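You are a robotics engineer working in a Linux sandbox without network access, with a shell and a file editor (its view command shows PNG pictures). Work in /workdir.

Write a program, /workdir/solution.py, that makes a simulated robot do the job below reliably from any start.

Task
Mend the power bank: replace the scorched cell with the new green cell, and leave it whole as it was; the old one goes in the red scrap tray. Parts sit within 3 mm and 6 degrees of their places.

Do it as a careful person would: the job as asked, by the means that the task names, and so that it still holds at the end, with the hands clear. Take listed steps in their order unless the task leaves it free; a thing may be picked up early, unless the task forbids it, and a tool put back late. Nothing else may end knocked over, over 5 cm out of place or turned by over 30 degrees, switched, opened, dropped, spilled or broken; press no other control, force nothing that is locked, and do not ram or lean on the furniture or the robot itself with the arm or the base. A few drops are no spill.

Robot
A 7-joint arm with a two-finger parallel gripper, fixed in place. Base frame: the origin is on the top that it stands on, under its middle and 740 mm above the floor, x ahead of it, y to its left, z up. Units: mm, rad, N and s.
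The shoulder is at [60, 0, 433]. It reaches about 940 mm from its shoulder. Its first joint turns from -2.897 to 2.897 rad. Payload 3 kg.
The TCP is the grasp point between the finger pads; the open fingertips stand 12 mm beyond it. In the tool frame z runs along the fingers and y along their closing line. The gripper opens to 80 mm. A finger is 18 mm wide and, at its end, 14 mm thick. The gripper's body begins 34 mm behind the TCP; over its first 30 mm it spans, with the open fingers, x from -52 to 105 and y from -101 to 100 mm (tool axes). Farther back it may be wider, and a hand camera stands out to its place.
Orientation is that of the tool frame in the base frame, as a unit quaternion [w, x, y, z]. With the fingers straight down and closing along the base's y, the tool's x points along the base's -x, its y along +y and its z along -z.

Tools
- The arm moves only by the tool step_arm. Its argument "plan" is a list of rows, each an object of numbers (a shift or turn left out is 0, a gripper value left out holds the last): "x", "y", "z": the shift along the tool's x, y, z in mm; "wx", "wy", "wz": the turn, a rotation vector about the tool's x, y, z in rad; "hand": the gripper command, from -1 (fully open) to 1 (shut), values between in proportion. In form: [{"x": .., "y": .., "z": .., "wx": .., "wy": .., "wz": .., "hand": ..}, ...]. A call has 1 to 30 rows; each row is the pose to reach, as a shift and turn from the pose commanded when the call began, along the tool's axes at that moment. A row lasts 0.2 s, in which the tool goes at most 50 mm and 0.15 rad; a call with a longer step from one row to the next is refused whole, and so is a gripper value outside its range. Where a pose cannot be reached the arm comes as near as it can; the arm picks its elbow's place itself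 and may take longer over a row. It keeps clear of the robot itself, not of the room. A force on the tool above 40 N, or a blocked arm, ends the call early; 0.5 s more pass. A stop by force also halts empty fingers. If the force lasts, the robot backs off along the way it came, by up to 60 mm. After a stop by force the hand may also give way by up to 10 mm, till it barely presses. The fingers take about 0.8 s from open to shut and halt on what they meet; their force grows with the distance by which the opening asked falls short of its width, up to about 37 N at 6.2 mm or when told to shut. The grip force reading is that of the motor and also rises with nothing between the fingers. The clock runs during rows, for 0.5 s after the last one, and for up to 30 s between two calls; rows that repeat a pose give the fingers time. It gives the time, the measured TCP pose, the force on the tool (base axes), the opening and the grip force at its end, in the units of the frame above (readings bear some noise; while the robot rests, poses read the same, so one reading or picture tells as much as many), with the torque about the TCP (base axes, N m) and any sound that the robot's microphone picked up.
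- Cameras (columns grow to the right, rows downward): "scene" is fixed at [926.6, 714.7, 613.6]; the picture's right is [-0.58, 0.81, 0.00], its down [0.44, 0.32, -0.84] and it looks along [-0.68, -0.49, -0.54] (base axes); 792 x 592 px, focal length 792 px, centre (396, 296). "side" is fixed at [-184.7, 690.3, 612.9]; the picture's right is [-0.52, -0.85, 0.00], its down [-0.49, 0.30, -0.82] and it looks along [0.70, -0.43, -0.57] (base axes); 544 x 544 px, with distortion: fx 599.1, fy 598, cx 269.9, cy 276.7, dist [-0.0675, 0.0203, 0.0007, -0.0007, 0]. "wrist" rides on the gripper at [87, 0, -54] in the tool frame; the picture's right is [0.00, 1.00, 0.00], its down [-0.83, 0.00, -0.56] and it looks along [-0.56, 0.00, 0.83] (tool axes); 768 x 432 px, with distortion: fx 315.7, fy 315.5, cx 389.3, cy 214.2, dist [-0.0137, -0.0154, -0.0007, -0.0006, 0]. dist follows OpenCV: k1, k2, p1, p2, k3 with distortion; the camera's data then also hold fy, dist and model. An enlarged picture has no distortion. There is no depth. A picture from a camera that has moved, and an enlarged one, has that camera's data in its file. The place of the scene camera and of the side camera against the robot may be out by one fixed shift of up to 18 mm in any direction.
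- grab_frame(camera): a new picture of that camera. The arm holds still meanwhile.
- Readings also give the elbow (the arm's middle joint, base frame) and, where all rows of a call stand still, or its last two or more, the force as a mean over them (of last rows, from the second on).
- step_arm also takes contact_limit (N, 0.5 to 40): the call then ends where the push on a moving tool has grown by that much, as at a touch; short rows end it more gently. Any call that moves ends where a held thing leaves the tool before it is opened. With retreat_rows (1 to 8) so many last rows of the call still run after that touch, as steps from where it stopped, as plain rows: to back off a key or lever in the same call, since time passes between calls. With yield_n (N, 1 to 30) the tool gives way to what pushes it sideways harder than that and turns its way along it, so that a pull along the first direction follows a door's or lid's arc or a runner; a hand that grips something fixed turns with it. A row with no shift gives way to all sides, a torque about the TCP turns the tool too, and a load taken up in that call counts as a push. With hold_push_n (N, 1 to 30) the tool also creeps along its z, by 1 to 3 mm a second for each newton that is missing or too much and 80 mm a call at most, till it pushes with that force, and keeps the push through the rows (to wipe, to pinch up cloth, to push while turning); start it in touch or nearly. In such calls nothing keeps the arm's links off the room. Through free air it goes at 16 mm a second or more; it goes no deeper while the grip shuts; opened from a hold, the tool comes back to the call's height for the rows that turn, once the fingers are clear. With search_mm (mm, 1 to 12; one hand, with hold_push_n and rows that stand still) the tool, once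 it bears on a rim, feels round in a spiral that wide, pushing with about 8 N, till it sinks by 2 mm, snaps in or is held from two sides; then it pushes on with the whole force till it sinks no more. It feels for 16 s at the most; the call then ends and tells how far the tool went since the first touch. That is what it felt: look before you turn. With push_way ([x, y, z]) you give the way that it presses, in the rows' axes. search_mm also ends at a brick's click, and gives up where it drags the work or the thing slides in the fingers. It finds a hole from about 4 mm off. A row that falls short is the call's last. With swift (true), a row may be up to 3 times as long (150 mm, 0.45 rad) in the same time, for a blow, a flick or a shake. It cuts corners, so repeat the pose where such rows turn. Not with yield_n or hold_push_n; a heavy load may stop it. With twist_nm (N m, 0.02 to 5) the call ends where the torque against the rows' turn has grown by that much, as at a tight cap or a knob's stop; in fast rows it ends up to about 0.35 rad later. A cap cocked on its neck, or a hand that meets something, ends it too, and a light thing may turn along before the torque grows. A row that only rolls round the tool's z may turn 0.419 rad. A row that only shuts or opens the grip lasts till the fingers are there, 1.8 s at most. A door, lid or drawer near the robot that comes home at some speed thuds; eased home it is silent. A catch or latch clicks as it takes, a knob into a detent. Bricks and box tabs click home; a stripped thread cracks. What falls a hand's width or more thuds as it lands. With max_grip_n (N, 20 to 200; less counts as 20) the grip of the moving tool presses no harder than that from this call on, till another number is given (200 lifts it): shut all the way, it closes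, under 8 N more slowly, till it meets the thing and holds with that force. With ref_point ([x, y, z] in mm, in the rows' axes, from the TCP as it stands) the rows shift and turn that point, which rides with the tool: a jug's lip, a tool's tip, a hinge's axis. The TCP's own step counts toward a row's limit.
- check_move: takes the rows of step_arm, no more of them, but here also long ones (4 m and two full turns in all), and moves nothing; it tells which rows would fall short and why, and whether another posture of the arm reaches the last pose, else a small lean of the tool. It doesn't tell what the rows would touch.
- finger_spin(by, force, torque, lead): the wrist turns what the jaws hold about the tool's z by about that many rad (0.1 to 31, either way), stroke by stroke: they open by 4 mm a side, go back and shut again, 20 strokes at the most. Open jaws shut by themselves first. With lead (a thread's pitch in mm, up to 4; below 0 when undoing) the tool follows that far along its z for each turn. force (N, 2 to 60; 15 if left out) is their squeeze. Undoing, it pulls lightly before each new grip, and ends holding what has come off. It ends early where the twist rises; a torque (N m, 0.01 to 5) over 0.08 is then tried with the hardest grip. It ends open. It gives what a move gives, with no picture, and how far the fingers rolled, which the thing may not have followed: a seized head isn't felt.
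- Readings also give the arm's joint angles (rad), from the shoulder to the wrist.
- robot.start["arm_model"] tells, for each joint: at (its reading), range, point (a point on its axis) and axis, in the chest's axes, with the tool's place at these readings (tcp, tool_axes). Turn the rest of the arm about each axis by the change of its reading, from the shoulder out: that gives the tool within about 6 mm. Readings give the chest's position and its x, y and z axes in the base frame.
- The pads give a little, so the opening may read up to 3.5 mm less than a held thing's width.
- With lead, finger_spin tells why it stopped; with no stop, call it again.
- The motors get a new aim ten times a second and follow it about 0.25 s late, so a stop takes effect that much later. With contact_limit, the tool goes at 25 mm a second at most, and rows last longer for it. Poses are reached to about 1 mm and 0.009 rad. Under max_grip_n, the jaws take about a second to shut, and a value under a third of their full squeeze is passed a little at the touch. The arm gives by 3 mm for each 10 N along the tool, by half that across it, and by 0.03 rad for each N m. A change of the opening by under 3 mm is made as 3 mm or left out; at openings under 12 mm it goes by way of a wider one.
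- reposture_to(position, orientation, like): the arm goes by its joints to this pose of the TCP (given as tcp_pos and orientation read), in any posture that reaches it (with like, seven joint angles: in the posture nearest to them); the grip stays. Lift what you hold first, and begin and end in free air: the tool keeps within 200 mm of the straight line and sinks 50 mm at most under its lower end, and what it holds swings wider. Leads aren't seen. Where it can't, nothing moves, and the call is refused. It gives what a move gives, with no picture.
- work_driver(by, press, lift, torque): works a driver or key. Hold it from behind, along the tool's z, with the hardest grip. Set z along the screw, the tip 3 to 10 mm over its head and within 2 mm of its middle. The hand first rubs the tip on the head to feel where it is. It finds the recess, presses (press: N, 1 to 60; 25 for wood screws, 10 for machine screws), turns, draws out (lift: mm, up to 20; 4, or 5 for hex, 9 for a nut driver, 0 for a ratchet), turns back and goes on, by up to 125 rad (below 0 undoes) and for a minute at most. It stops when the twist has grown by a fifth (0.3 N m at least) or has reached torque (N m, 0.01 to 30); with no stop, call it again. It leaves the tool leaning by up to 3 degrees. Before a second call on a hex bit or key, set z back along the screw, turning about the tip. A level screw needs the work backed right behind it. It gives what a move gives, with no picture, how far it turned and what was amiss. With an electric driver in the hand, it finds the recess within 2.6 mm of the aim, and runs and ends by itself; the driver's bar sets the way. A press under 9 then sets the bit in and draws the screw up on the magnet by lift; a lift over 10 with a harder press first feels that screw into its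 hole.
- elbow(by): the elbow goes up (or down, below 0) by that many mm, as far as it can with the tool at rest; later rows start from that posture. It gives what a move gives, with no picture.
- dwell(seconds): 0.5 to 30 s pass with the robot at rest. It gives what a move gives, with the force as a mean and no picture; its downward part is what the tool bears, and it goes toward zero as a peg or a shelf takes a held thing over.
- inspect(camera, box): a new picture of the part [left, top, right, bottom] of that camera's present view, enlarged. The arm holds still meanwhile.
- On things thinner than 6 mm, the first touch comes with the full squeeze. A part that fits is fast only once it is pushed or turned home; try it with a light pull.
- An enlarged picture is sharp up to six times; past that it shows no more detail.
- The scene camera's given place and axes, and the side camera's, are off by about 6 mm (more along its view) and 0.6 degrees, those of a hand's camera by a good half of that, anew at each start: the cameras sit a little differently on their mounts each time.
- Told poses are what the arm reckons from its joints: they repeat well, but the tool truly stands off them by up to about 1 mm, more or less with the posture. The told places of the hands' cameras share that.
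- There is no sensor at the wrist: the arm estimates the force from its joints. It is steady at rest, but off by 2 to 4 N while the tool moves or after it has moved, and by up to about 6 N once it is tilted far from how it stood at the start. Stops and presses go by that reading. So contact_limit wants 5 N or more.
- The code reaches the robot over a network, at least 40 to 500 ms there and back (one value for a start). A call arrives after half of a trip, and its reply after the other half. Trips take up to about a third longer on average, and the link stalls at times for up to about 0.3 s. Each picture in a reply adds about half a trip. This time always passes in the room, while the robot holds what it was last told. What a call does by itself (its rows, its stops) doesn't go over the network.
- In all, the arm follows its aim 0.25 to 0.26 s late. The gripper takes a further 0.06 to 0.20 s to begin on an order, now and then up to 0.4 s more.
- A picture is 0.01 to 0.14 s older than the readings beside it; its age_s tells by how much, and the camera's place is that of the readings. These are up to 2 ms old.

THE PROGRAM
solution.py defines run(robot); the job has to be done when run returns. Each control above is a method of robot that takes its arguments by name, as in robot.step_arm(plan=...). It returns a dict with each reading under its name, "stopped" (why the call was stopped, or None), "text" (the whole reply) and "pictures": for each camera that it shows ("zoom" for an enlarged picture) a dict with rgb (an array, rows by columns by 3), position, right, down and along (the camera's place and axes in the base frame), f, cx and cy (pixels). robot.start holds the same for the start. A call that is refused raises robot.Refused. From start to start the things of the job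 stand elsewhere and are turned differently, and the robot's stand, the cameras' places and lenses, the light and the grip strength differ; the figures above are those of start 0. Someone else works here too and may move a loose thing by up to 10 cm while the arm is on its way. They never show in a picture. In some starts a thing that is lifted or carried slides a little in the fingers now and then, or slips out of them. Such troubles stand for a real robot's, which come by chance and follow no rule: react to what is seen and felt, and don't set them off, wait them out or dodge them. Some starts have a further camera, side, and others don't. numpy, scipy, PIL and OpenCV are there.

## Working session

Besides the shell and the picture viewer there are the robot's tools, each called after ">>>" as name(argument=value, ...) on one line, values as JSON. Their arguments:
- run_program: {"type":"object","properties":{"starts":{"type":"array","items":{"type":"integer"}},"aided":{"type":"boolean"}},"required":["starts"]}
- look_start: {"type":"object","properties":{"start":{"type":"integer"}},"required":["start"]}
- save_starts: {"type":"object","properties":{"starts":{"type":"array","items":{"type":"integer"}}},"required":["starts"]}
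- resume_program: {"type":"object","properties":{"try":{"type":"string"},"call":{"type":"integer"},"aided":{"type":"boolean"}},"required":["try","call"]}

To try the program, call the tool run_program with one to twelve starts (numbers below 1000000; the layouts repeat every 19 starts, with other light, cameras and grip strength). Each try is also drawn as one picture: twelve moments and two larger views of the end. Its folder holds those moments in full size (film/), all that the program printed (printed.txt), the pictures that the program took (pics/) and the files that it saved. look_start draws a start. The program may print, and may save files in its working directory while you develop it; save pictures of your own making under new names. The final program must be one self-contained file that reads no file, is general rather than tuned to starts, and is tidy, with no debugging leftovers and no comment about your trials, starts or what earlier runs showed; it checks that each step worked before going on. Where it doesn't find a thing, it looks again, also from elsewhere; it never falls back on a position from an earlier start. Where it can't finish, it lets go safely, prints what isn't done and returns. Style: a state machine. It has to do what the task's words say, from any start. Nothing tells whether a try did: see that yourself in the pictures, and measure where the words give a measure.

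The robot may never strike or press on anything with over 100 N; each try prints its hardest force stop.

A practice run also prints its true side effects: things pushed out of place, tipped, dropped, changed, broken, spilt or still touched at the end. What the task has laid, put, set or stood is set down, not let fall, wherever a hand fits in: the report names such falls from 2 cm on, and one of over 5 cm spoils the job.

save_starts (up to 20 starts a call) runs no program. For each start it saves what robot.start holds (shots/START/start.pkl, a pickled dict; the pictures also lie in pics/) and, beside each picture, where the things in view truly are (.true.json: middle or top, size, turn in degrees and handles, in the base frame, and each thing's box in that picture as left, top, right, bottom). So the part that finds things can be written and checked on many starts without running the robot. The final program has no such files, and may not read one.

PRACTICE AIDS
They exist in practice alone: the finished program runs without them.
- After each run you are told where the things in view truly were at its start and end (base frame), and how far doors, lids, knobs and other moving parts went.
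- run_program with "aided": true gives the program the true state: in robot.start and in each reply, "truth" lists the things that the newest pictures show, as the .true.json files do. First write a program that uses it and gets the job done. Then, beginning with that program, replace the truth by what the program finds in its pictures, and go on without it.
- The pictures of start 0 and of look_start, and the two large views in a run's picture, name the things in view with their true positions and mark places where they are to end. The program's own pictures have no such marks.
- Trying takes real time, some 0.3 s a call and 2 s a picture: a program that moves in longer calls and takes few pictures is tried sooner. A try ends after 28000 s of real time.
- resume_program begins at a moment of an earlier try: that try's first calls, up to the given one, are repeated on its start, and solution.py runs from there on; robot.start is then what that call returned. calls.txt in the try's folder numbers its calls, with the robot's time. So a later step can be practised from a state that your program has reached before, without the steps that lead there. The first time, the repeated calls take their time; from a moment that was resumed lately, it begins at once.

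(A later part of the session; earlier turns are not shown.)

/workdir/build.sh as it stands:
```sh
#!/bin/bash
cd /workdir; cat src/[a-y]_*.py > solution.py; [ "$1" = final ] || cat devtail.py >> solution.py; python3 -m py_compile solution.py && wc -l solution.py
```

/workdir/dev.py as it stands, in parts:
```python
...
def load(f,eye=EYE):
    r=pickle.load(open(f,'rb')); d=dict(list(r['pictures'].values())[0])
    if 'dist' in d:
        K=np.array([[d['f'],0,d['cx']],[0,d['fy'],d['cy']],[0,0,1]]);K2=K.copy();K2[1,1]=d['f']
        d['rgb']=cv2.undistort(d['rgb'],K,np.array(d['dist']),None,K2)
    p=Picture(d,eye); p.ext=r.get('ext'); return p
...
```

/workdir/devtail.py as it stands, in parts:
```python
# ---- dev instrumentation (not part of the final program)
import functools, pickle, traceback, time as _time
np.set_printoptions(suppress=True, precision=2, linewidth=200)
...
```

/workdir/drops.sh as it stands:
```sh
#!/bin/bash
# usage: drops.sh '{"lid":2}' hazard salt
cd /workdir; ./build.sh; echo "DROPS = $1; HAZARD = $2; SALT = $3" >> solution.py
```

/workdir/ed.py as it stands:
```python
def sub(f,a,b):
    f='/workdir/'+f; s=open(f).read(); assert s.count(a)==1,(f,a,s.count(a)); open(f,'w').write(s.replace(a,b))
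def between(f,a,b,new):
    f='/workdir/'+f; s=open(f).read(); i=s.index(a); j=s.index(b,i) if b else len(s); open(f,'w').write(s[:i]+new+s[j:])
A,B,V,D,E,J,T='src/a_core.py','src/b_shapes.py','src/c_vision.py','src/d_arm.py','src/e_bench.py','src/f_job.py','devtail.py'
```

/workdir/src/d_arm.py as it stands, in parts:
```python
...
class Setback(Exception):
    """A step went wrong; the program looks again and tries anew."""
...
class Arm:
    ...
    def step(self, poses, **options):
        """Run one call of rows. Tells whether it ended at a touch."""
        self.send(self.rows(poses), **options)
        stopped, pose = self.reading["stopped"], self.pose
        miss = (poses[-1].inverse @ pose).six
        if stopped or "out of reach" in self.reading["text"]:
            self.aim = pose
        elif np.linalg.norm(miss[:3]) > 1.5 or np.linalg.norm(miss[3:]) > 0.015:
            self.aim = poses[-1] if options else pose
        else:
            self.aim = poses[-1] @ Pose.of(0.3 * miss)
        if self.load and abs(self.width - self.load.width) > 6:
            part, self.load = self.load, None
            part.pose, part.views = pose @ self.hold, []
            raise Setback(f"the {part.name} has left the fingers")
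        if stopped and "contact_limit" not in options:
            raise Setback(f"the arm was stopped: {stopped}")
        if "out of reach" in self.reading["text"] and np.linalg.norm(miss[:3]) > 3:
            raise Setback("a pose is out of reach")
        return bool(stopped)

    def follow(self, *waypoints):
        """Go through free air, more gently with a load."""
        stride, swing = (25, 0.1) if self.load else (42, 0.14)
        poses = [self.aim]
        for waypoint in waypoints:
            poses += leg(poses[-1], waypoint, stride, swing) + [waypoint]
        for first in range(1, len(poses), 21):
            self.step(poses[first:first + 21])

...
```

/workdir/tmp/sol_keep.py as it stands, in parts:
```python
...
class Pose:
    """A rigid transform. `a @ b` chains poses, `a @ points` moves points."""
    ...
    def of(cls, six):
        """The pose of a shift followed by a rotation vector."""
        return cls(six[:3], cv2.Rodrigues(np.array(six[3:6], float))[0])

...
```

```bash
cd /workdir && grep "   check" runs/035_start1019/log.txt | sed 's/^\[[0-9]*\] *check //' | sed 's/[0-9.]\+/N/g' | sort | uniq -c | sort -rn | head; grep "   check" runs/035_start1019/log.txt | head -5; grep -v "   check" runs/035_start1019/log.txt | awk '{n=substr($1,2)+0} n>=217 && n<=325' | grep "step\|grip\|carry" | cut -c1-420 | sed 's/F \[.*w / /' | head -14
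```

```text
     64 would fall short: row N, N (row N: the arm would meet the robot's body; short by N mm and N rad; no clear posture reaches the last pose from her
     54 would fall short: row N (row N: the arm would meet the robot's body; short by N mm and N rad; no clear posture reaches the last pose from here; i
     18 would fall short: row N (row N: the arm would meet the robot's body; short by N mm and N rad; no clear posture reaches the last pose from here;
     14 would fall short: row N, N, N (row N: the arm would meet the robot's body; short by N mm and N rad; no clear posture reaches the last pose from 
     12 would fall short: row N, N (row N: the arm would meet the robot's body; short by N mm and N rad; no clear posture reaches the last pose from here
      4 would fall short: row N, N, N (row N: the arm would meet the robot's body; short by N mm and N rad; no clear posture reaches the last pose from h
      2 would fall short: row N, N, N (row N: the arm would meet the robot's body; short by N mm and N rad; another posture of the arm reaches the last 
      2 would fall short: row N, N (row N: the arm would meet the robot's body; short by N mm and N rad; no clear posture reaches the last pose from he
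      2 would fall short: row N (row N: the arm would meet the robot's body; short by N mm and N rad; no clear posture reaches the last pose from here; it
      2 would fall short: row N (row N: the arm would meet the robot's body; short by N mm and N rad; no clear posture reaches the last pose from here)
[120]    check would fall short: row 6, 7 (row 6: the arm would meet the robot's body; short by 4.0 mm and 0.314 rad; no clear posture reaches the last pose from her
[121]    check would fall short: row 6, 7 (row 6: the arm would meet the robot's body; short by 4.0 mm and 0.314 rad; no clear posture reaches the last pose from her
[122]    check would fall short: row 6, 7 (row 6: the arm would meet the robot's body; short by 4.0 mm and 0.297 rad; no clear posture reaches the last pose from her
[123]    check would fall short: row 6, 7 (row 6: the arm would meet the robot's body; short by 4.0 mm and 0.297 rad; no clear posture reaches the last pose from her
[124]    check would fall short: row 6, 7 (row 6: the arm would meet the robot's body; short by 4.0 mm and 0.332 rad; no clear posture reaches the last pose from her
[217]    step 21  t 159.6 [222.1, 253.5, 70.9]  20: the arm would meet the robot's body; short by 1.0 mm and 0.122 rad)"] Q [1.424, 0.712, -0.635, 2.756, -1.087, -0.565, 0.031] E [146.0, 246.8, 628.9] S 0.00
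[219]    step 2  t 160.9 [222.6, 251.7, 83.6]  25.8  Q [1.396, 0.642, -0.634, 2.784, -1.117, -0.518, 0.024] E [150.0, 229.8, 646.0] S 0.00
[221]    step 6  t 163.1 [177.5, 298.7, 89.2]  25.8  Q [1.0, 0.45, 0.229, 2.583, -0.719, 0.654, -0.002] E [157.9, 185.9, 682.9] S 0.00
[302]    step 13  t 182.5 [214.9, 252.3, 65.8]  25.8  Q [0.414, 0.735, 0.155, 2.409, -2.332, -0.265, 0.215] E [304.0, 120.9, 612.9] S 0.00
[302]   grip [-13.74   0.     7.51   0.     2.79   0.  ] [17.   26.    4.12]
[304]    step 1  t 183.8 [215.0, 252.4, 65.8]  25.8  Q [0.415, 0.733, 0.155, 2.409, -2.33, -0.265, 0.216] E [304.0, 120.9, 612.9] S 0.00
[305]    step 2  t 184.8 [208.6, 256.0, 45.4]  25.8  Q [0.377, 0.806, 0.192, 2.384, -2.32, -0.22, 0.185] E [318.0, 119.0, 592.9] S 0.00
[306]    step 8 {'contact_limit': 7} t 187.1 [202.1, 259.6, 23.4]  25.8  Q [0.342, 0.883, 0.227, 2.356, -2.314, -0.162, 0.161] E [331.9, 117.2, 571.0] S 0.00
[307]    step 2  t 188.2 [202.1, 259.6, 23.5]  25.8  Q [0.342, 0.883, 0.229, 2.356, -2.314, -0.162, 0.161] E [331.9, 117.2, 571.0] S 0.00
[308]    step 1  t 189.3 [202.1, 259.7, 23.4]  17.2  Q [0.34, 0.883, 0.229, 2.356, -2.314, -0.162, 0.159] E [331.9, 116.3, 570.9] S 0.00
[309]    step 2  t 190.4 [202.1, 259.6, 23.4]  17.2  Q [0.342, 0.883, 0.229, 2.356, -2.314, -0.162, 0.159] E [331.9, 116.3, 570.9] S 0.00
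[310]    step 8  t 192.7 [201.8, 259.6, 35.1]  17.2  Q [0.358, 0.843, 0.22, 2.379, -2.306, -0.182, 0.166] E [324.9, 118.0, 583.1] S 0.00
[311]    step 3  t 194.0 [202.0, 260.5, 61.0]  17.2  Q [0.408, 0.752, 0.185, 2.421, -2.288, -0.237, 0.187] E [306.2, 123.1, 608.0] S 0.00
[312]  carry
```

View /workdir/runs/035_start1019/film.png

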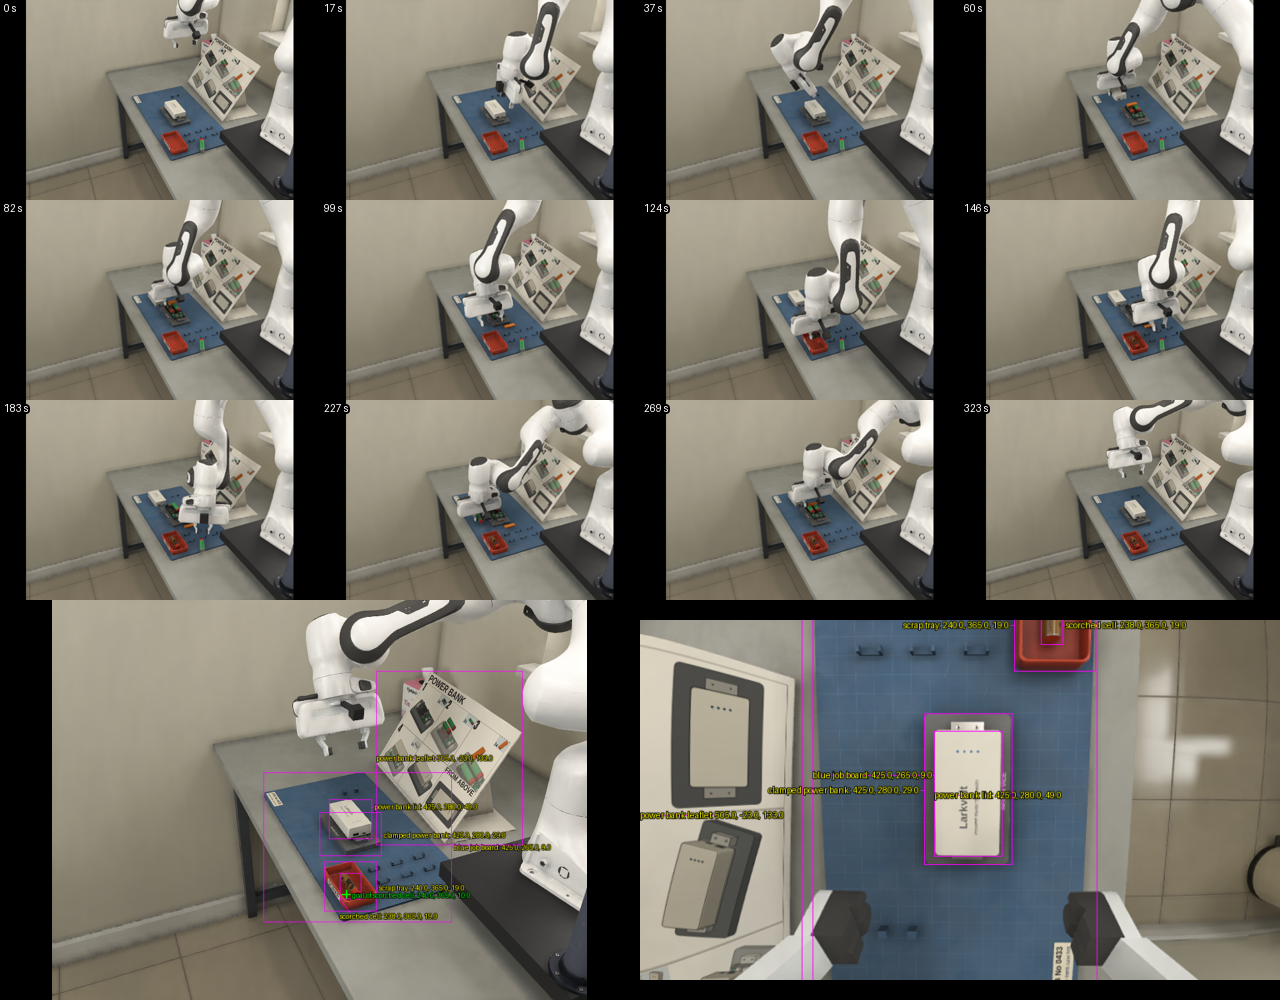

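```bash
cd /workdir && python3 - <<'EOF'
exec(open('ed.py').read())
between(D,'''        stopped, pose = self.reading["stopped"], self.pose''','''    def follow(''','''        stopped, pose = self.reading["stopped"], self.pose
        short = "out of reach" in self.reading["text"]
        miss = (poses[-1].inverse @ pose).six
        off = max(np.linalg.norm(miss[:3]), 100 * np.linalg.norm(miss[3:]))
        if stopped or short:
            self.aim = pose
        elif off > 1.5:
            self.aim = poses[-1] if options else pose
        else:
            self.aim = poses[-1] @ Pose.of(0.3 * miss)
        if self.load and abs(self.width - self.load.width) > 6:
            part, self.load = self.load, None
            part.pose, part.views = pose @ self.hold, []
            raise Setback(f"the {part.name} has left the fingers")
        if stopped and "contact_limit" not in options:
            raise Setback(f"the arm was stopped: {stopped}")
        if short and off > 3:
            raise Setback("a pose is out of reach")
        return bool(stopped)

''')
sub(T,'import functools, pickle','import warnings; warnings.simplefilter("ignore", UserWarning)\nimport functools, pickle')
EOF
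./drops.sh '{"lid":1,"strap":1}' 0.12 11
```

```text
1729 solution.py
```

>>> run_program(starts=[0,6,11,1,3,4,7,8,9,14,16,17], aided=true)

```text
start 0: the program ran to its end; ended at 426 s after 339 calls; force stops 0; side effects: none; picture: runs/036_start0/film.png
truly, at the start (base frame, mm): green cell middle [235.0, 282.0, 15.0], turned 173.0 degrees; power bank lid middle [475.0, 280.0, 49.0], turned -180.0 degrees; red scrap tray top [290.0, 365.0, 10.0], turned -180.0 degrees; scrap tray middle [290.0, 365.0, 19.0], turned -180.0 degrees; clamped power bank middle [475.0, 280.0, 29.0], turned -180.0 degrees
truly, at the end (base frame, mm): green cell middle [491.0, 295.0, 45.0], turned 180.0 degrees; power bank lid middle [475.0, 280.0, 49.0], turned 180.0 degrees; scorched cell middle [290.0, 363.0, 19.0], turned -180.0 degrees; red scrap tray top [290.0, 365.0, 10.0], turned 180.0 degrees; clamped power bank middle [475.0, 280.0, 29.0], turned 180.0 degrees; blue job board middle [475.0, 265.0, 9.0], turned 180.0 degrees; scrap tray middle [290.0, 365.0, 19.0], turned 180.0 degrees; power bank leaflet middle [397.0, -27.0, 133.0], turned 171.0 degrees
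While taking off the lid: the lid has left the fingers.
While taking off the strap: the strap has left the fingers.
While putting the strap back: there is no way to grip the strap.
While putting the strap back: there is no way to grip the strap.
While putting the strap back: the strap has to be gripped anew.
The power bank is mended and the scorched cell is in the scrap tray.

start 6: the program ran to its end; ended at 428 s after 305 calls; force stops 0; side effects: none; picture: runs/036_start6/film.png
truly, at the start (base frame, mm): green cell middle [278.0, 209.0, 15.0], turned 162.0 degrees; power bank lid middle [475.0, 280.0, 49.0], turned -180.0 degrees; red scrap tray top [290.0, 365.0, 10.0], turned -180.0 degrees; clamped power bank middle [475.0, 280.0, 29.0], turned -180.0 degrees; blue job board middle [475.0, 265.0, 9.0], turned -180.0 degrees; scrap tray middle [290.0, 365.0, 19.0], turned -180.0 degrees; power bank leaflet middle [515.0, -20.0, 133.0], turned -180.0 degrees
truly, at the end (base frame, mm): green cell middle [491.0, 295.0, 45.0], turned 180.0 degrees; power bank lid middle [475.0, 280.0, 49.0], turned 180.0 degrees; scorched cell middle [289.0, 364.0, 19.0], turned -180.0 degrees; red scrap tray top [290.0, 365.0, 10.0], turned -180.0 degrees; clamped power bank middle [475.0, 280.0, 29.0], turned 180.0 degrees; blue job board middle [475.0, 265.0, 9.0], turned 180.0 degrees; scrap tray middle [290.0, 365.0, 19.0], turned -180.0 degrees; power bank leaflet middle [515.0, -20.0, 133.0], turned -180.0 degrees
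While taking off the strap: the strap has left the fingers.
While putting in the new cell: the new cell has to be gripped anew.
While putting the lid back: the lid has left the fingers.
The power bank is mended and the scorched cell is in the scrap tray.

start 11: the program ran to its end; ended at 325 s after 312 calls; force stops 0; side effects: none; picture: runs/036_start11/film.png
truly, at the start (base frame, mm): green cell middle [242.0, 267.0, 15.0], turned -51.0 degrees; power bank lid middle [475.0, 280.0, 49.0], turned -180.0 degrees; red scrap tray top [290.0, 365.0, 10.0], turned -180.0 degrees; power bank leaflet middle [441.0, -34.0, 133.0], turned 178.0 degrees; clamped power bank middle [475.0, 280.0, 29.0], turned -180.0 degrees; blue job board middle [475.0, 265.0, 9.0], turned -180.0 degrees; scrap tray middle [290.0, 365.0, 19.0], turned -180.0 degrees
truly, at the end (base frame, mm): green cell middle [492.0, 295.0, 45.0], turned 179.0 degrees; power bank lid middle [475.0, 279.0, 49.0], turned 180.0 degrees; scorched cell middle [291.0, 366.0, 19.0], turned 180.0 degrees; red scrap tray top [290.0, 365.0, 10.0], turned -180.0 degrees; clamped power bank middle [475.0, 279.0, 29.0], turned 179.0 degrees; blue job board middle [475.0, 265.0, 9.0], turned -180.0 degrees; scrap tray middle [290.0, 365.0, 19.0], turned -180.0 degrees; power bank leaflet middle [441.0, -34.0, 133.0], turned 178.0 degrees
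While taking off the strap: the strap has left the fingers.
While putting the lid back: the arm was stopped: injected.
The power bank is mended and the scorched cell is in the scrap tray.

start 1: the program ran to its end; ended at 282 s after 275 calls; force stops 0; side effects: none; picture: runs/036_start1/film.png
truly, at the start (base frame, mm): green cell middle [293.0, -49.0, 15.0], turned -162.0 degrees; power bank lid middle [499.0, -173.0, 49.0], turned 135.0 degrees; red scrap tray top [428.0, 18.0, 10.0], turned 135.0 degrees; scrap tray middle [428.0, 18.0, 19.0], turned 135.0 degrees; clamped power bank middle [499.0, -173.0, 29.0], turned 135.0 degrees; blue job board middle [488.0, -184.0, 9.0], turned 135.0 degrees
truly, at the end (base frame, mm): green cell middle [521.0, -174.0, 45.0], turned 135.0 degrees; power bank lid middle [498.0, -173.0, 49.0], turned 135.0 degrees; scorched cell middle [426.0, 16.0, 19.0], turned 135.0 degrees; red scrap tray top [428.0, 18.0, 10.0], turned 135.0 degrees; clamped power bank middle [498.0, -173.0, 29.0], turned 135.0 degrees; blue job board middle [488.0, -184.0, 9.0], turned 135.0 degrees; scrap tray middle [428.0, 18.0, 19.0], turned 135.0 degrees; power bank leaflet middle [329.0, -427.0, 133.0], turned 129.0 degrees
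While taking off the lid: the lid has left the fingers.
While taking off the strap: the strap has left the fingers.
The power bank is mended and the scorched cell is in the scrap tray.

start 3: the program ran to its end; ended at 462 s after 301 calls; force stops 0; side effects: none; picture: runs/036_start3/film.png
truly, at the start (base frame, mm): green cell middle [580.0, 143.0, 15.0], turned 89.0 degrees; power bank lid middle [475.0, 180.0, 49.0], turned -180.0 degrees; red scrap tray top [290.0, 265.0, 10.0], turned -180.0 degrees; power bank leaflet middle [499.0, -126.0, 133.0], turned 174.0 degrees; clamped power bank middle [475.0, 180.0, 29.0], turned -180.0 degrees; blue job board middle [475.0, 165.0, 9.0], turned -180.0 degrees
truly, at the end (base frame, mm): green cell middle [492.0, 195.0, 45.0], turned -180.0 degrees; power bank lid middle [475.0, 180.0, 49.0], turned -180.0 degrees; scorched cell middle [289.0, 268.0, 19.0], turned -180.0 degrees; red scrap tray top [290.0, 265.0, 10.0], turned 180.0 degrees; clamped power bank middle [475.0, 180.0, 29.0], turned -180.0 degrees; blue job board middle [475.0, 165.0, 9.0], turned 180.0 degrees; scrap tray middle [290.0, 265.0, 19.0], turned 180.0 degrees; power bank leaflet middle [499.0, -126.0, 133.0], turned 174.0 degrees
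While taking off the lid: the lid has left the fingers.
While taking off the strap: the strap has left the fingers.
While putting in the new cell: the new cell has to be gripped anew.
The power bank is mended and the scorched cell is in the scrap tray.

start 4: the program ran to its end; ended at 411 s after 326 calls; force stops 0; side effects: none; picture: runs/036_start4/film.png
truly, at the start (base frame, mm): green cell middle [303.0, -61.0, 15.0], turned 24.0 degrees; power bank lid middle [499.0, -173.0, 49.0], turned 135.0 degrees; red scrap tray top [428.0, 18.0, 10.0], turned 135.0 degrees; scrap tray middle [428.0, 18.0, 19.0], turned 135.0 degrees; clamped power bank middle [499.0, -173.0, 29.0], turned 135.0 degrees
truly, at the end (base frame, mm): green cell middle [521.0, -173.0, 45.0], turned 135.0 degrees; power bank lid middle [499.0, -173.0, 49.0], turned 135.0 degrees; scorched cell middle [425.0, 16.0, 19.0], turned 135.0 degrees; red scrap tray top [428.0, 18.0, 10.0], turned 135.0 degrees; clamped power bank middle [499.0, -173.0, 29.0], turned 135.0 degrees; blue job board middle [488.0, -184.0, 9.0], turned 135.0 degrees; scrap tray middle [428.0, 18.0, 19.0], turned 135.0 degrees; power bank leaflet middle [279.0, -404.0, 133.0], turned 129.0 degrees
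While taking off the strap: the strap has left the fingers.
While putting in the new cell: the new cell has to be gripped anew.
While putting the lid back: the lid has left the fingers.
The power bank is mended and the scorched cell is in the scrap tray.

start 7: the program ran to its end; ended at 301 s after 265 calls; force stops 0; side effects: none; picture: runs/036_start7/film.png
truly, at the start (base frame, mm): green cell middle [253.0, -23.0, 15.0], turned 83.0 degrees; power bank lid middle [463.0, -138.0, 49.0], turned 135.0 degrees; red scrap tray top [392.0, 53.0, 10.0], turned 135.0 degrees; scrap tray middle [392.0, 53.0, 19.0], turned 135.0 degrees
truly, at the end (base frame, mm): green cell middle [486.0, -138.0, 45.0], turned 135.0 degrees; power bank lid middle [463.0, -138.0, 49.0], turned 135.0 degrees; scorched cell middle [390.0, 51.0, 19.0], turned 135.0 degrees; red scrap tray top [392.0, 53.0, 10.0], turned 135.0 degrees; clamped power bank middle [463.0, -138.0, 29.0], turned 135.0 degrees; blue job board middle [453.0, -148.0, 9.0], turned 135.0 degrees; scrap tray middle [392.0, 53.0, 19.0], turned 135.0 degrees; power bank leaflet middle [199.0, -325.0, 133.0], turned 139.0 degrees
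While taking off the strap: the strap has left the fingers.
While putting the lid back: the lid has left the fingers.
The power bank is mended and the scorched cell is in the scrap tray.

start 8: the program ran to its end; ended at 367 s after 282 calls; force stops 0; side effects: none; picture: runs/036_start8/film.png
truly, at the start (base frame, mm): green cell middle [248.0, 211.0, 15.0], turned 42.0 degrees; power bank lid middle [475.0, 280.0, 49.0], turned -180.0 degrees; red scrap tray top [290.0, 365.0, 10.0], turned -180.0 degrees; clamped power bank middle [475.0, 280.0, 29.0], turned -180.0 degrees; blue job board middle [475.0, 265.0, 9.0], turned -180.0 degrees; power bank leaflet middle [456.0, -24.0, 133.0], turned -175.0 degrees; scrap tray middle [290.0, 365.0, 19.0], turned -180.0 degrees
truly, at the end (base frame, mm): green cell middle [491.0, 295.0, 45.0], turned 180.0 degrees; power bank lid middle [475.0, 280.0, 49.0], turned 180.0 degrees; scorched cell middle [290.0, 366.0, 19.0], turned -180.0 degrees; red scrap tray top [290.0, 365.0, 10.0], turned 180.0 degrees; clamped power bank middle [475.0, 280.0, 29.0], turned 180.0 degrees; blue job board middle [475.0, 265.0, 9.0], turned 180.0 degrees; scrap tray middle [290.0, 365.0, 19.0], turned 180.0 degrees; power bank leaflet middle [456.0, -24.0, 133.0], turned -175.0 degrees
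While taking off the lid: the lid has left the fingers.
While taking off the strap: the strap has left the fingers.
The power bank is mended and the scorched cell is in the scrap tray.

start 9: the program ran to its end; ended at 321 s after 257 calls; force stops 0; side effects: none; picture: runs/036_start9/film.png
truly, at the start (base frame, mm): green cell middle [373.0, 320.0, 15.0], turned -88.0 degrees; power bank lid middle [475.0, 280.0, 49.0], turned -180.0 degrees; red scrap tray top [240.0, 288.0, 10.0], turned -87.0 degrees; clamped power bank middle [475.0, 280.0, 29.0], turned -180.0 degrees; blue job board middle [475.0, 265.0, 9.0], turned -180.0 degrees; scrap tray middle [240.0, 288.0, 19.0], turned -87.0 degrees; power bank leaflet middle [446.0, -37.0, 133.0], turned -172.0 degrees
truly, at the end (base frame, mm): green cell middle [491.0, 295.0, 45.0], turned -180.0 degrees; power bank lid middle [475.0, 280.0, 49.0], turned -180.0 degrees; scorched cell middle [243.0, 287.0, 19.0], turned -87.0 degrees; red scrap tray top [240.0, 288.0, 10.0], turned -87.0 degrees; clamped power bank middle [475.0, 280.0, 29.0], turned -180.0 degrees; blue job board middle [475.0, 265.0, 9.0], turned -180.0 degrees; scrap tray middle [240.0, 288.0, 19.0], turned -87.0 degrees; power bank leaflet middle [446.0, -37.0, 133.0], turned -172.0 degrees
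While taking off the lid: the lid has left the fingers.
While putting in the new cell: the new cell has to be gripped anew.
The power bank is mended and the scorched cell is in the scrap tray.

start 14: the program ran to its end; ended at 284 s after 261 calls; force stops 0; side effects: none; picture: runs/036_start14/film.png
truly, at the start (base frame, mm): green cell middle [244.0, 615.0, 15.0], turned 120.0 degrees; power bank lid middle [230.0, 375.0, 49.0], turned 90.0 degrees; red scrap tray top [315.0, 560.0, 10.0], turned 90.0 degrees; power bank leaflet middle [-64.0, 483.0, 133.0], turned 93.0 degrees; clamped power bank middle [230.0, 375.0, 29.0], turned 90.0 degrees; blue job board middle [215.0, 375.0, 9.0], turned 90.0 degrees; scrap tray middle [315.0, 560.0, 19.0], turned 90.0 degrees
truly, at the end (base frame, mm): green cell middle [245.0, 359.0, 45.0], turned 90.0 degrees; power bank lid middle [230.0, 375.0, 49.0], turned 90.0 degrees; scorched cell middle [313.0, 559.0, 19.0], turned 90.0 degrees; red scrap tray top [315.0, 560.0, 10.0], turned 90.0 degrees; clamped power bank middle [230.0, 375.0, 29.0], turned 90.0 degrees; blue job board middle [215.0, 375.0, 9.0], turned 90.0 degrees; scrap tray middle [315.0, 560.0, 19.0], turned 90.0 degrees; power bank leaflet middle [-64.0, 483.0, 133.0], turned 93.0 degrees
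While taking off the lid: the lid has left the fingers.
While putting the strap back: the strap has left the fingers.
The power bank is mended and the scorched cell is in the scrap tray.

start 16: the program ran to its end; ended at 449 s after 396 calls; force stops 0; side effects: none; picture: runs/036_start16/film.png
truly, at the start (base frame, mm): green cell middle [262.0, -6.0, 15.0], turned -122.0 degrees; power bank lid middle [463.0, -138.0, 49.0], turned 135.0 degrees; red scrap tray top [392.0, 53.0, 10.0], turned 135.0 degrees; clamped power bank middle [463.0, -138.0, 29.0], turned 135.0 degrees; scrap tray middle [392.0, 53.0, 19.0], turned 135.0 degrees; blue job board middle [453.0, -148.0, 9.0], turned 135.0 degrees; power bank leaflet middle [232.0, -331.0, 133.0], turned 136.0 degrees
truly, at the end (base frame, mm): green cell middle [486.0, -138.0, 45.0], turned 135.0 degrees; power bank lid middle [463.0, -138.0, 49.0], turned 135.0 degrees; scorched cell middle [390.0, 51.0, 19.0], turned 135.0 degrees; red scrap tray top [392.0, 53.0, 10.0], turned 135.0 degrees; clamped power bank middle [463.0, -138.0, 29.0], turned 135.0 degrees; blue job board middle [453.0, -149.0, 9.0], turned 135.0 degrees; scrap tray middle [392.0, 53.0, 19.0], turned 135.0 degrees; power bank leaflet middle [232.0, -331.0, 133.0], turned 136.0 degrees
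While taking off the strap: the strap has left the fingers.
While putting the strap back: the strap has to be gripped anew.
While putting the strap back: the strap has to be gripped anew.
While putting the strap back: the strap has to be gripped anew.
While putting the strap back: the strap has to be gripped anew.
While putting the strap back: the strap has to be gripped anew.
While putting the lid back: the lid has left the fingers.
The power bank is mended and the scorched cell is in the scrap tray.

start 17: the program ran to its end; ended at 342 s after 300 calls; force stops 0; side effects: none; picture: runs/036_start17/film.png
truly, at the start (base frame, mm): green cell middle [203.0, 274.0, 15.0], turned -27.0 degrees; power bank lid middle [425.0, 280.0, 49.0], turned -180.0 degrees; red scrap tray top [240.0, 365.0, 10.0], turned -180.0 degrees; scrap tray middle [240.0, 365.0, 19.0], turned -180.0 degrees; clamped power bank middle [425.0, 280.0, 29.0], turned -180.0 degrees
truly, at the end (base frame, mm): green cell middle [441.0, 295.0, 45.0], turned -180.0 degrees; power bank lid middle [425.0, 280.0, 49.0], turned 180.0 degrees; scorched cell middle [240.0, 363.0, 19.0], turned -180.0 degrees; red scrap tray top [240.0, 365.0, 10.0], turned -180.0 degrees; clamped power bank middle [425.0, 280.0, 29.0], turned -180.0 degrees; blue job board middle [425.0, 265.0, 9.0], turned 180.0 degrees; scrap tray middle [240.0, 365.0, 19.0], turned -180.0 degrees; power bank leaflet middle [421.0, -36.0, 133.0], turned -177.0 degrees
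While taking off the lid: the lid has left the fingers.
While putting the scorched cell in the scrap tray: the scorched cell has left the fingers.
While putting the strap back: the strap has left the fingers.
The power bank is mended and the scorched cell is in the scrap tray.
```

```bash
cd /workdir && ls && cat build.sh drops.sh && wc -l src/* devtail.py && ls runs | tail -15
```

```text
__pycache__
build.sh
cal1.py
dev.py
devtail.py
drops.sh
ed.py
ex1.py
ex10.py
ex11.py
ex2.py
ex3.py
ex4.py
ex5.py
ex6.py
ex7.py
ex8.py
ex9.py
geo.py
lg.sh
lib.py
margins.py
mock.py
mont.py
pics
post.py
rep.py
runs
sf.py
shots
solution.py
src
st.sh
start0
tmp
#!/bin/bash
cd /workdir; cat src/[a-y]_*.py > solution.py; [ "$1" = final ] || cat devtail.py >> solution.py; python3 -m py_compile solution.py && wc -l solution.py
#!/bin/bash
# usage: drops.sh '{"lid":2}' hazard salt
cd /workdir; ./build.sh; echo "DROPS = $1; HAZARD = $2; SALT = $3" >> solution.py
   97 src/a_core.py
  101 src/b_shapes.py
  303 src/c_vision.py
  220 src/d_arm.py
  292 src/e_bench.py
  628 src/f_job.py
   88 devtail.py
 1729 total
035_start1026
035_start1040
035_start1059
036_start0
036_start1
036_start11
036_start14
036_start16
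036_start17
036_start3
036_start4
036_start6
036_start7
036_start8
036_start9
```

```bash
cd /workdir && cat src/a_core.py src/b_shapes.py
```

```text
"""Mend the power bank: swap its scorched cell for the new green one.

Lengths are in mm, angles in rad, forces in N. The bank frame has its origin
on the table under the middle of the lid, x away from the USB end and z up.
"""
import re
from collections import Counter, namedtuple
from contextlib import suppress
from itertools import product

import cv2
import numpy as np
from scipy.spatial import ConvexHull
from scipy.spatial.transform import Rotation

UP = np.array([0.0, 0.0, 1.0])


# ---------------------------------------------------------------- rigid poses

class Pose:
    """A rigid transform. `a @ b` chains poses, `a @ points` moves points."""

    def __init__(self, p=(0, 0, 0), R=None):
        self.p = np.array(p, float)
        self.R = np.eye(3) if R is None else np.array(R, float)

    @classmethod
    def of(cls, six):
        """The pose of a shift followed by a rotation vector."""
        return cls(six[:3], cv2.Rodrigues(np.array(six[3:6], float))[0])

    def __matmul__(self, other):
        if isinstance(other, Pose):
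            return Pose(self.R @ other.p + self.p, self.R @ other.R)
        return np.asarray(other, float) @ self.R.T + self.p

    def __add__(self, shift):
        return Pose(self.p + shift, self.R)

    @property
    def inverse(self):
        return Pose(-self.R.T @ self.p, self.R.T)

    @property
    def six(self):
        return np.r_[self.p, Rotation.from_matrix(self.R).as_rotvec()]

    @property
    def yaw(self):
        return np.arctan2(self.R[1, 0], self.R[0, 0])

    @property
    def tilt(self):
        return np.arccos(np.clip(self.R[2, 2], -1, 1))

    def at_height(self, z):
        return Pose([self.p[0], self.p[1], z], self.R)


def turn(x=0.0, y=0.0, z=0.0):
    return Pose.of([0, 0, 0, x, y, z])


def flat(x, y, z, yaw=0.0):
    return Pose.of([x, y, z, 0, 0, yaw])


def wrap(angle, period=2 * np.pi):
    return (angle + period / 2) % period - period / 2


def unit(v):
    return v / np.linalg.norm(v, axis=-1, keepdims=True)


def span(a, b):
    """The level distance between two points."""
    return float(np.hypot(a[0] - b[0], a[1] - b[1]))


def angle_between(a, b):
    return np.arccos(np.clip((np.trace(a.R.T @ b.R) - 1) / 2, -1, 1))


def box_points(low, high, spacing=10.0):
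    axes = [np.linspace(a, b, int((b - a) / spacing) + 2) for a, b in zip(low, high)]
    return np.stack(np.meshgrid(*axes), -1).reshape(-1, 3)


def cheapest_first(options):
    """The choices of (cost, choice) pairs."""
    return [choice for _, choice in sorted(options, key=lambda option: option[0])]


HAND_DOWN = turn(y=np.pi)       # fingers down, the hand camera looking along +x
HALF_TURN = turn(z=np.pi)


# --------------------------------------------------------------------- shapes

class Solid:
    """A convex piece of a thing, and the colour by which its outline shows.

    A `faint` one shows only against the thing's other pieces.
    """

    def __init__(self, points, colour=None, faint=False):
        self.points = np.array(points, float)
        self.colour = colour
        self.faint = faint
        self.faces = np.unique(ConvexHull(self.points).equations.round(4), axis=0)

    def hides(self, eye, points):
        """Which sight lines from the eye to the points pass through it."""
        start = self.faces[:, :3] @ eye + self.faces[:, 3] + 0.25
        slope = (points - eye) @ self.faces[:, :3].T
        with np.errstate(divide="ignore", invalid="ignore"):
            cross = -start / slope
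        enter = np.where(slope < 0, cross, 0).max(1)
        leave = np.where(slope >= 0, cross, 1).min(1)
        return enter < np.minimum(leave, 1)


def ring(length, width, radius, z, steps=6):
    """Points round a level rectangle with rounded corners."""
    points = []
    for k, (sx, sy) in enumerate([(1, 1), (-1, 1), (-1, -1), (1, -1)]):
        for a in (k + np.linspace(0, 1, steps)) * np.pi / 2:
            points.append([sx * (length / 2 - radius) + radius * np.cos(a),
                           sy * (width / 2 - radius) + radius * np.sin(a), z])
    return points


def block(length, width, bottom, top, radius, bevel=0.0):
    """Points of a block with rounded corners and a rounded upper edge."""
    points = ring(length, width, radius, bottom)
    for a in np.linspace(0, np.pi / 2, 5 if bevel else 1):
        inset = bevel * (1 - np.cos(a))
        points += ring(length - 2 * inset, width - 2 * inset, max(radius - inset, 0.05),
                       top - bevel * (1 - np.sin(a)))
    return points


def peg(radius, bottom, top):
    """Points of a cylinder along z."""
    return ring(2 * radius, 2 * radius, radius, bottom, 9) + ring(2 * radius, 2 * radius, radius, top, 9)


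def rod(x0, x1, radius):
    """Points of a cylinder along x."""
    return [[x, radius * np.cos(a), radius * np.sin(a)]
            for x in (x0, x1) for a in np.arange(32) * np.pi / 16]


def cell_shape(colour):
    return [Solid(rod(-21.5, 31.8, 9.15), colour),
            Solid(rod(-31.1, -21.5, 9.22) + rod(-32, -31.1, 8.35), "red"),
            Solid(rod(31.8, 32.6, 9.1), "not " + colour, faint=True)]


class Part:
    """A movable thing: its shape, how it may lie and be gripped, and where it was last seen."""

    def __init__(self, name, shape, grips=(), toppled=(), home=None):
        self.name = name
        self.shape = shape
        self.grips = sorted(grips, key=lambda grip: grip.cost)
        self.postures = [Pose(), *toppled]
        self.home = home                # its place in the bank frame
        self.grip = None                # the one that is known to serve there
        self.width = 0.0                # between the fingers
        self.points = np.concatenate([solid.points for solid in shape])
        self.low, self.high = self.points.min(0), self.points.max(0)
        self.middle = (self.low + self.high) / 2
        self.pose = None
        self.views = []                 # the pictures that the pose was taken from

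    def resting(self, pose, level):
        """The pose shifted up or down till the part stands on the level."""
        return pose + UP * (level - (pose @ self.points)[:, 2].min())


# The lid and the strap have their origin in the middle of their top, a cell in
# its middle with the red plus end toward -x, the tray in the middle of its foot.
LID = [Solid(block(114, 59.1, -27.1, 0, 3.9, 2.2), "white")]
STRAP = [Solid(block(15.7, 47.7, -6, 0, 1.8, 0.5), "orange"), Solid(peg(5.2, -15.7, -6), "orange"),
         Solid(peg(2.4, -15.7, -15.6), "not orange", faint=True)]       # plate, socket and hole
TRAY = [Solid(ring(115.3, 70.5, 8.6, 24.3) + ring(112, 67, 5, 0), "red")]
SCRAP = [Solid(rod(-21.5, 32.6, 9.15), "not red")]     # a cell as it shows in the tray
MAT = 6.0                               # top of the blue board, in the bank frame
LID_HOME = Pose([0, 0, 63.0])
STRAP_HOME = Pose([31.3, 0, 60.5])
SEATS = [Pose([16.0, side * 15.55, 44.4]) for side in (1, -1)]
VISE = [Solid(block(159.3, 89.5, MAT, 20.5, 5.6), "not blue"), Solid(block(146, 40, 21, 35, 1))]
CLOSED_BANK = VISE + [Solid(LID_HOME @ LID[0].points, "white"), Solid(block(115, 60, 21, 35.5, 3))]
OPEN_BANK = VISE + [Solid(block(116, 61, 21, 42, 3)),
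                    Solid(Pose([16, 0, 0]) @ block(68, 55, 42, 55, 1))]
```

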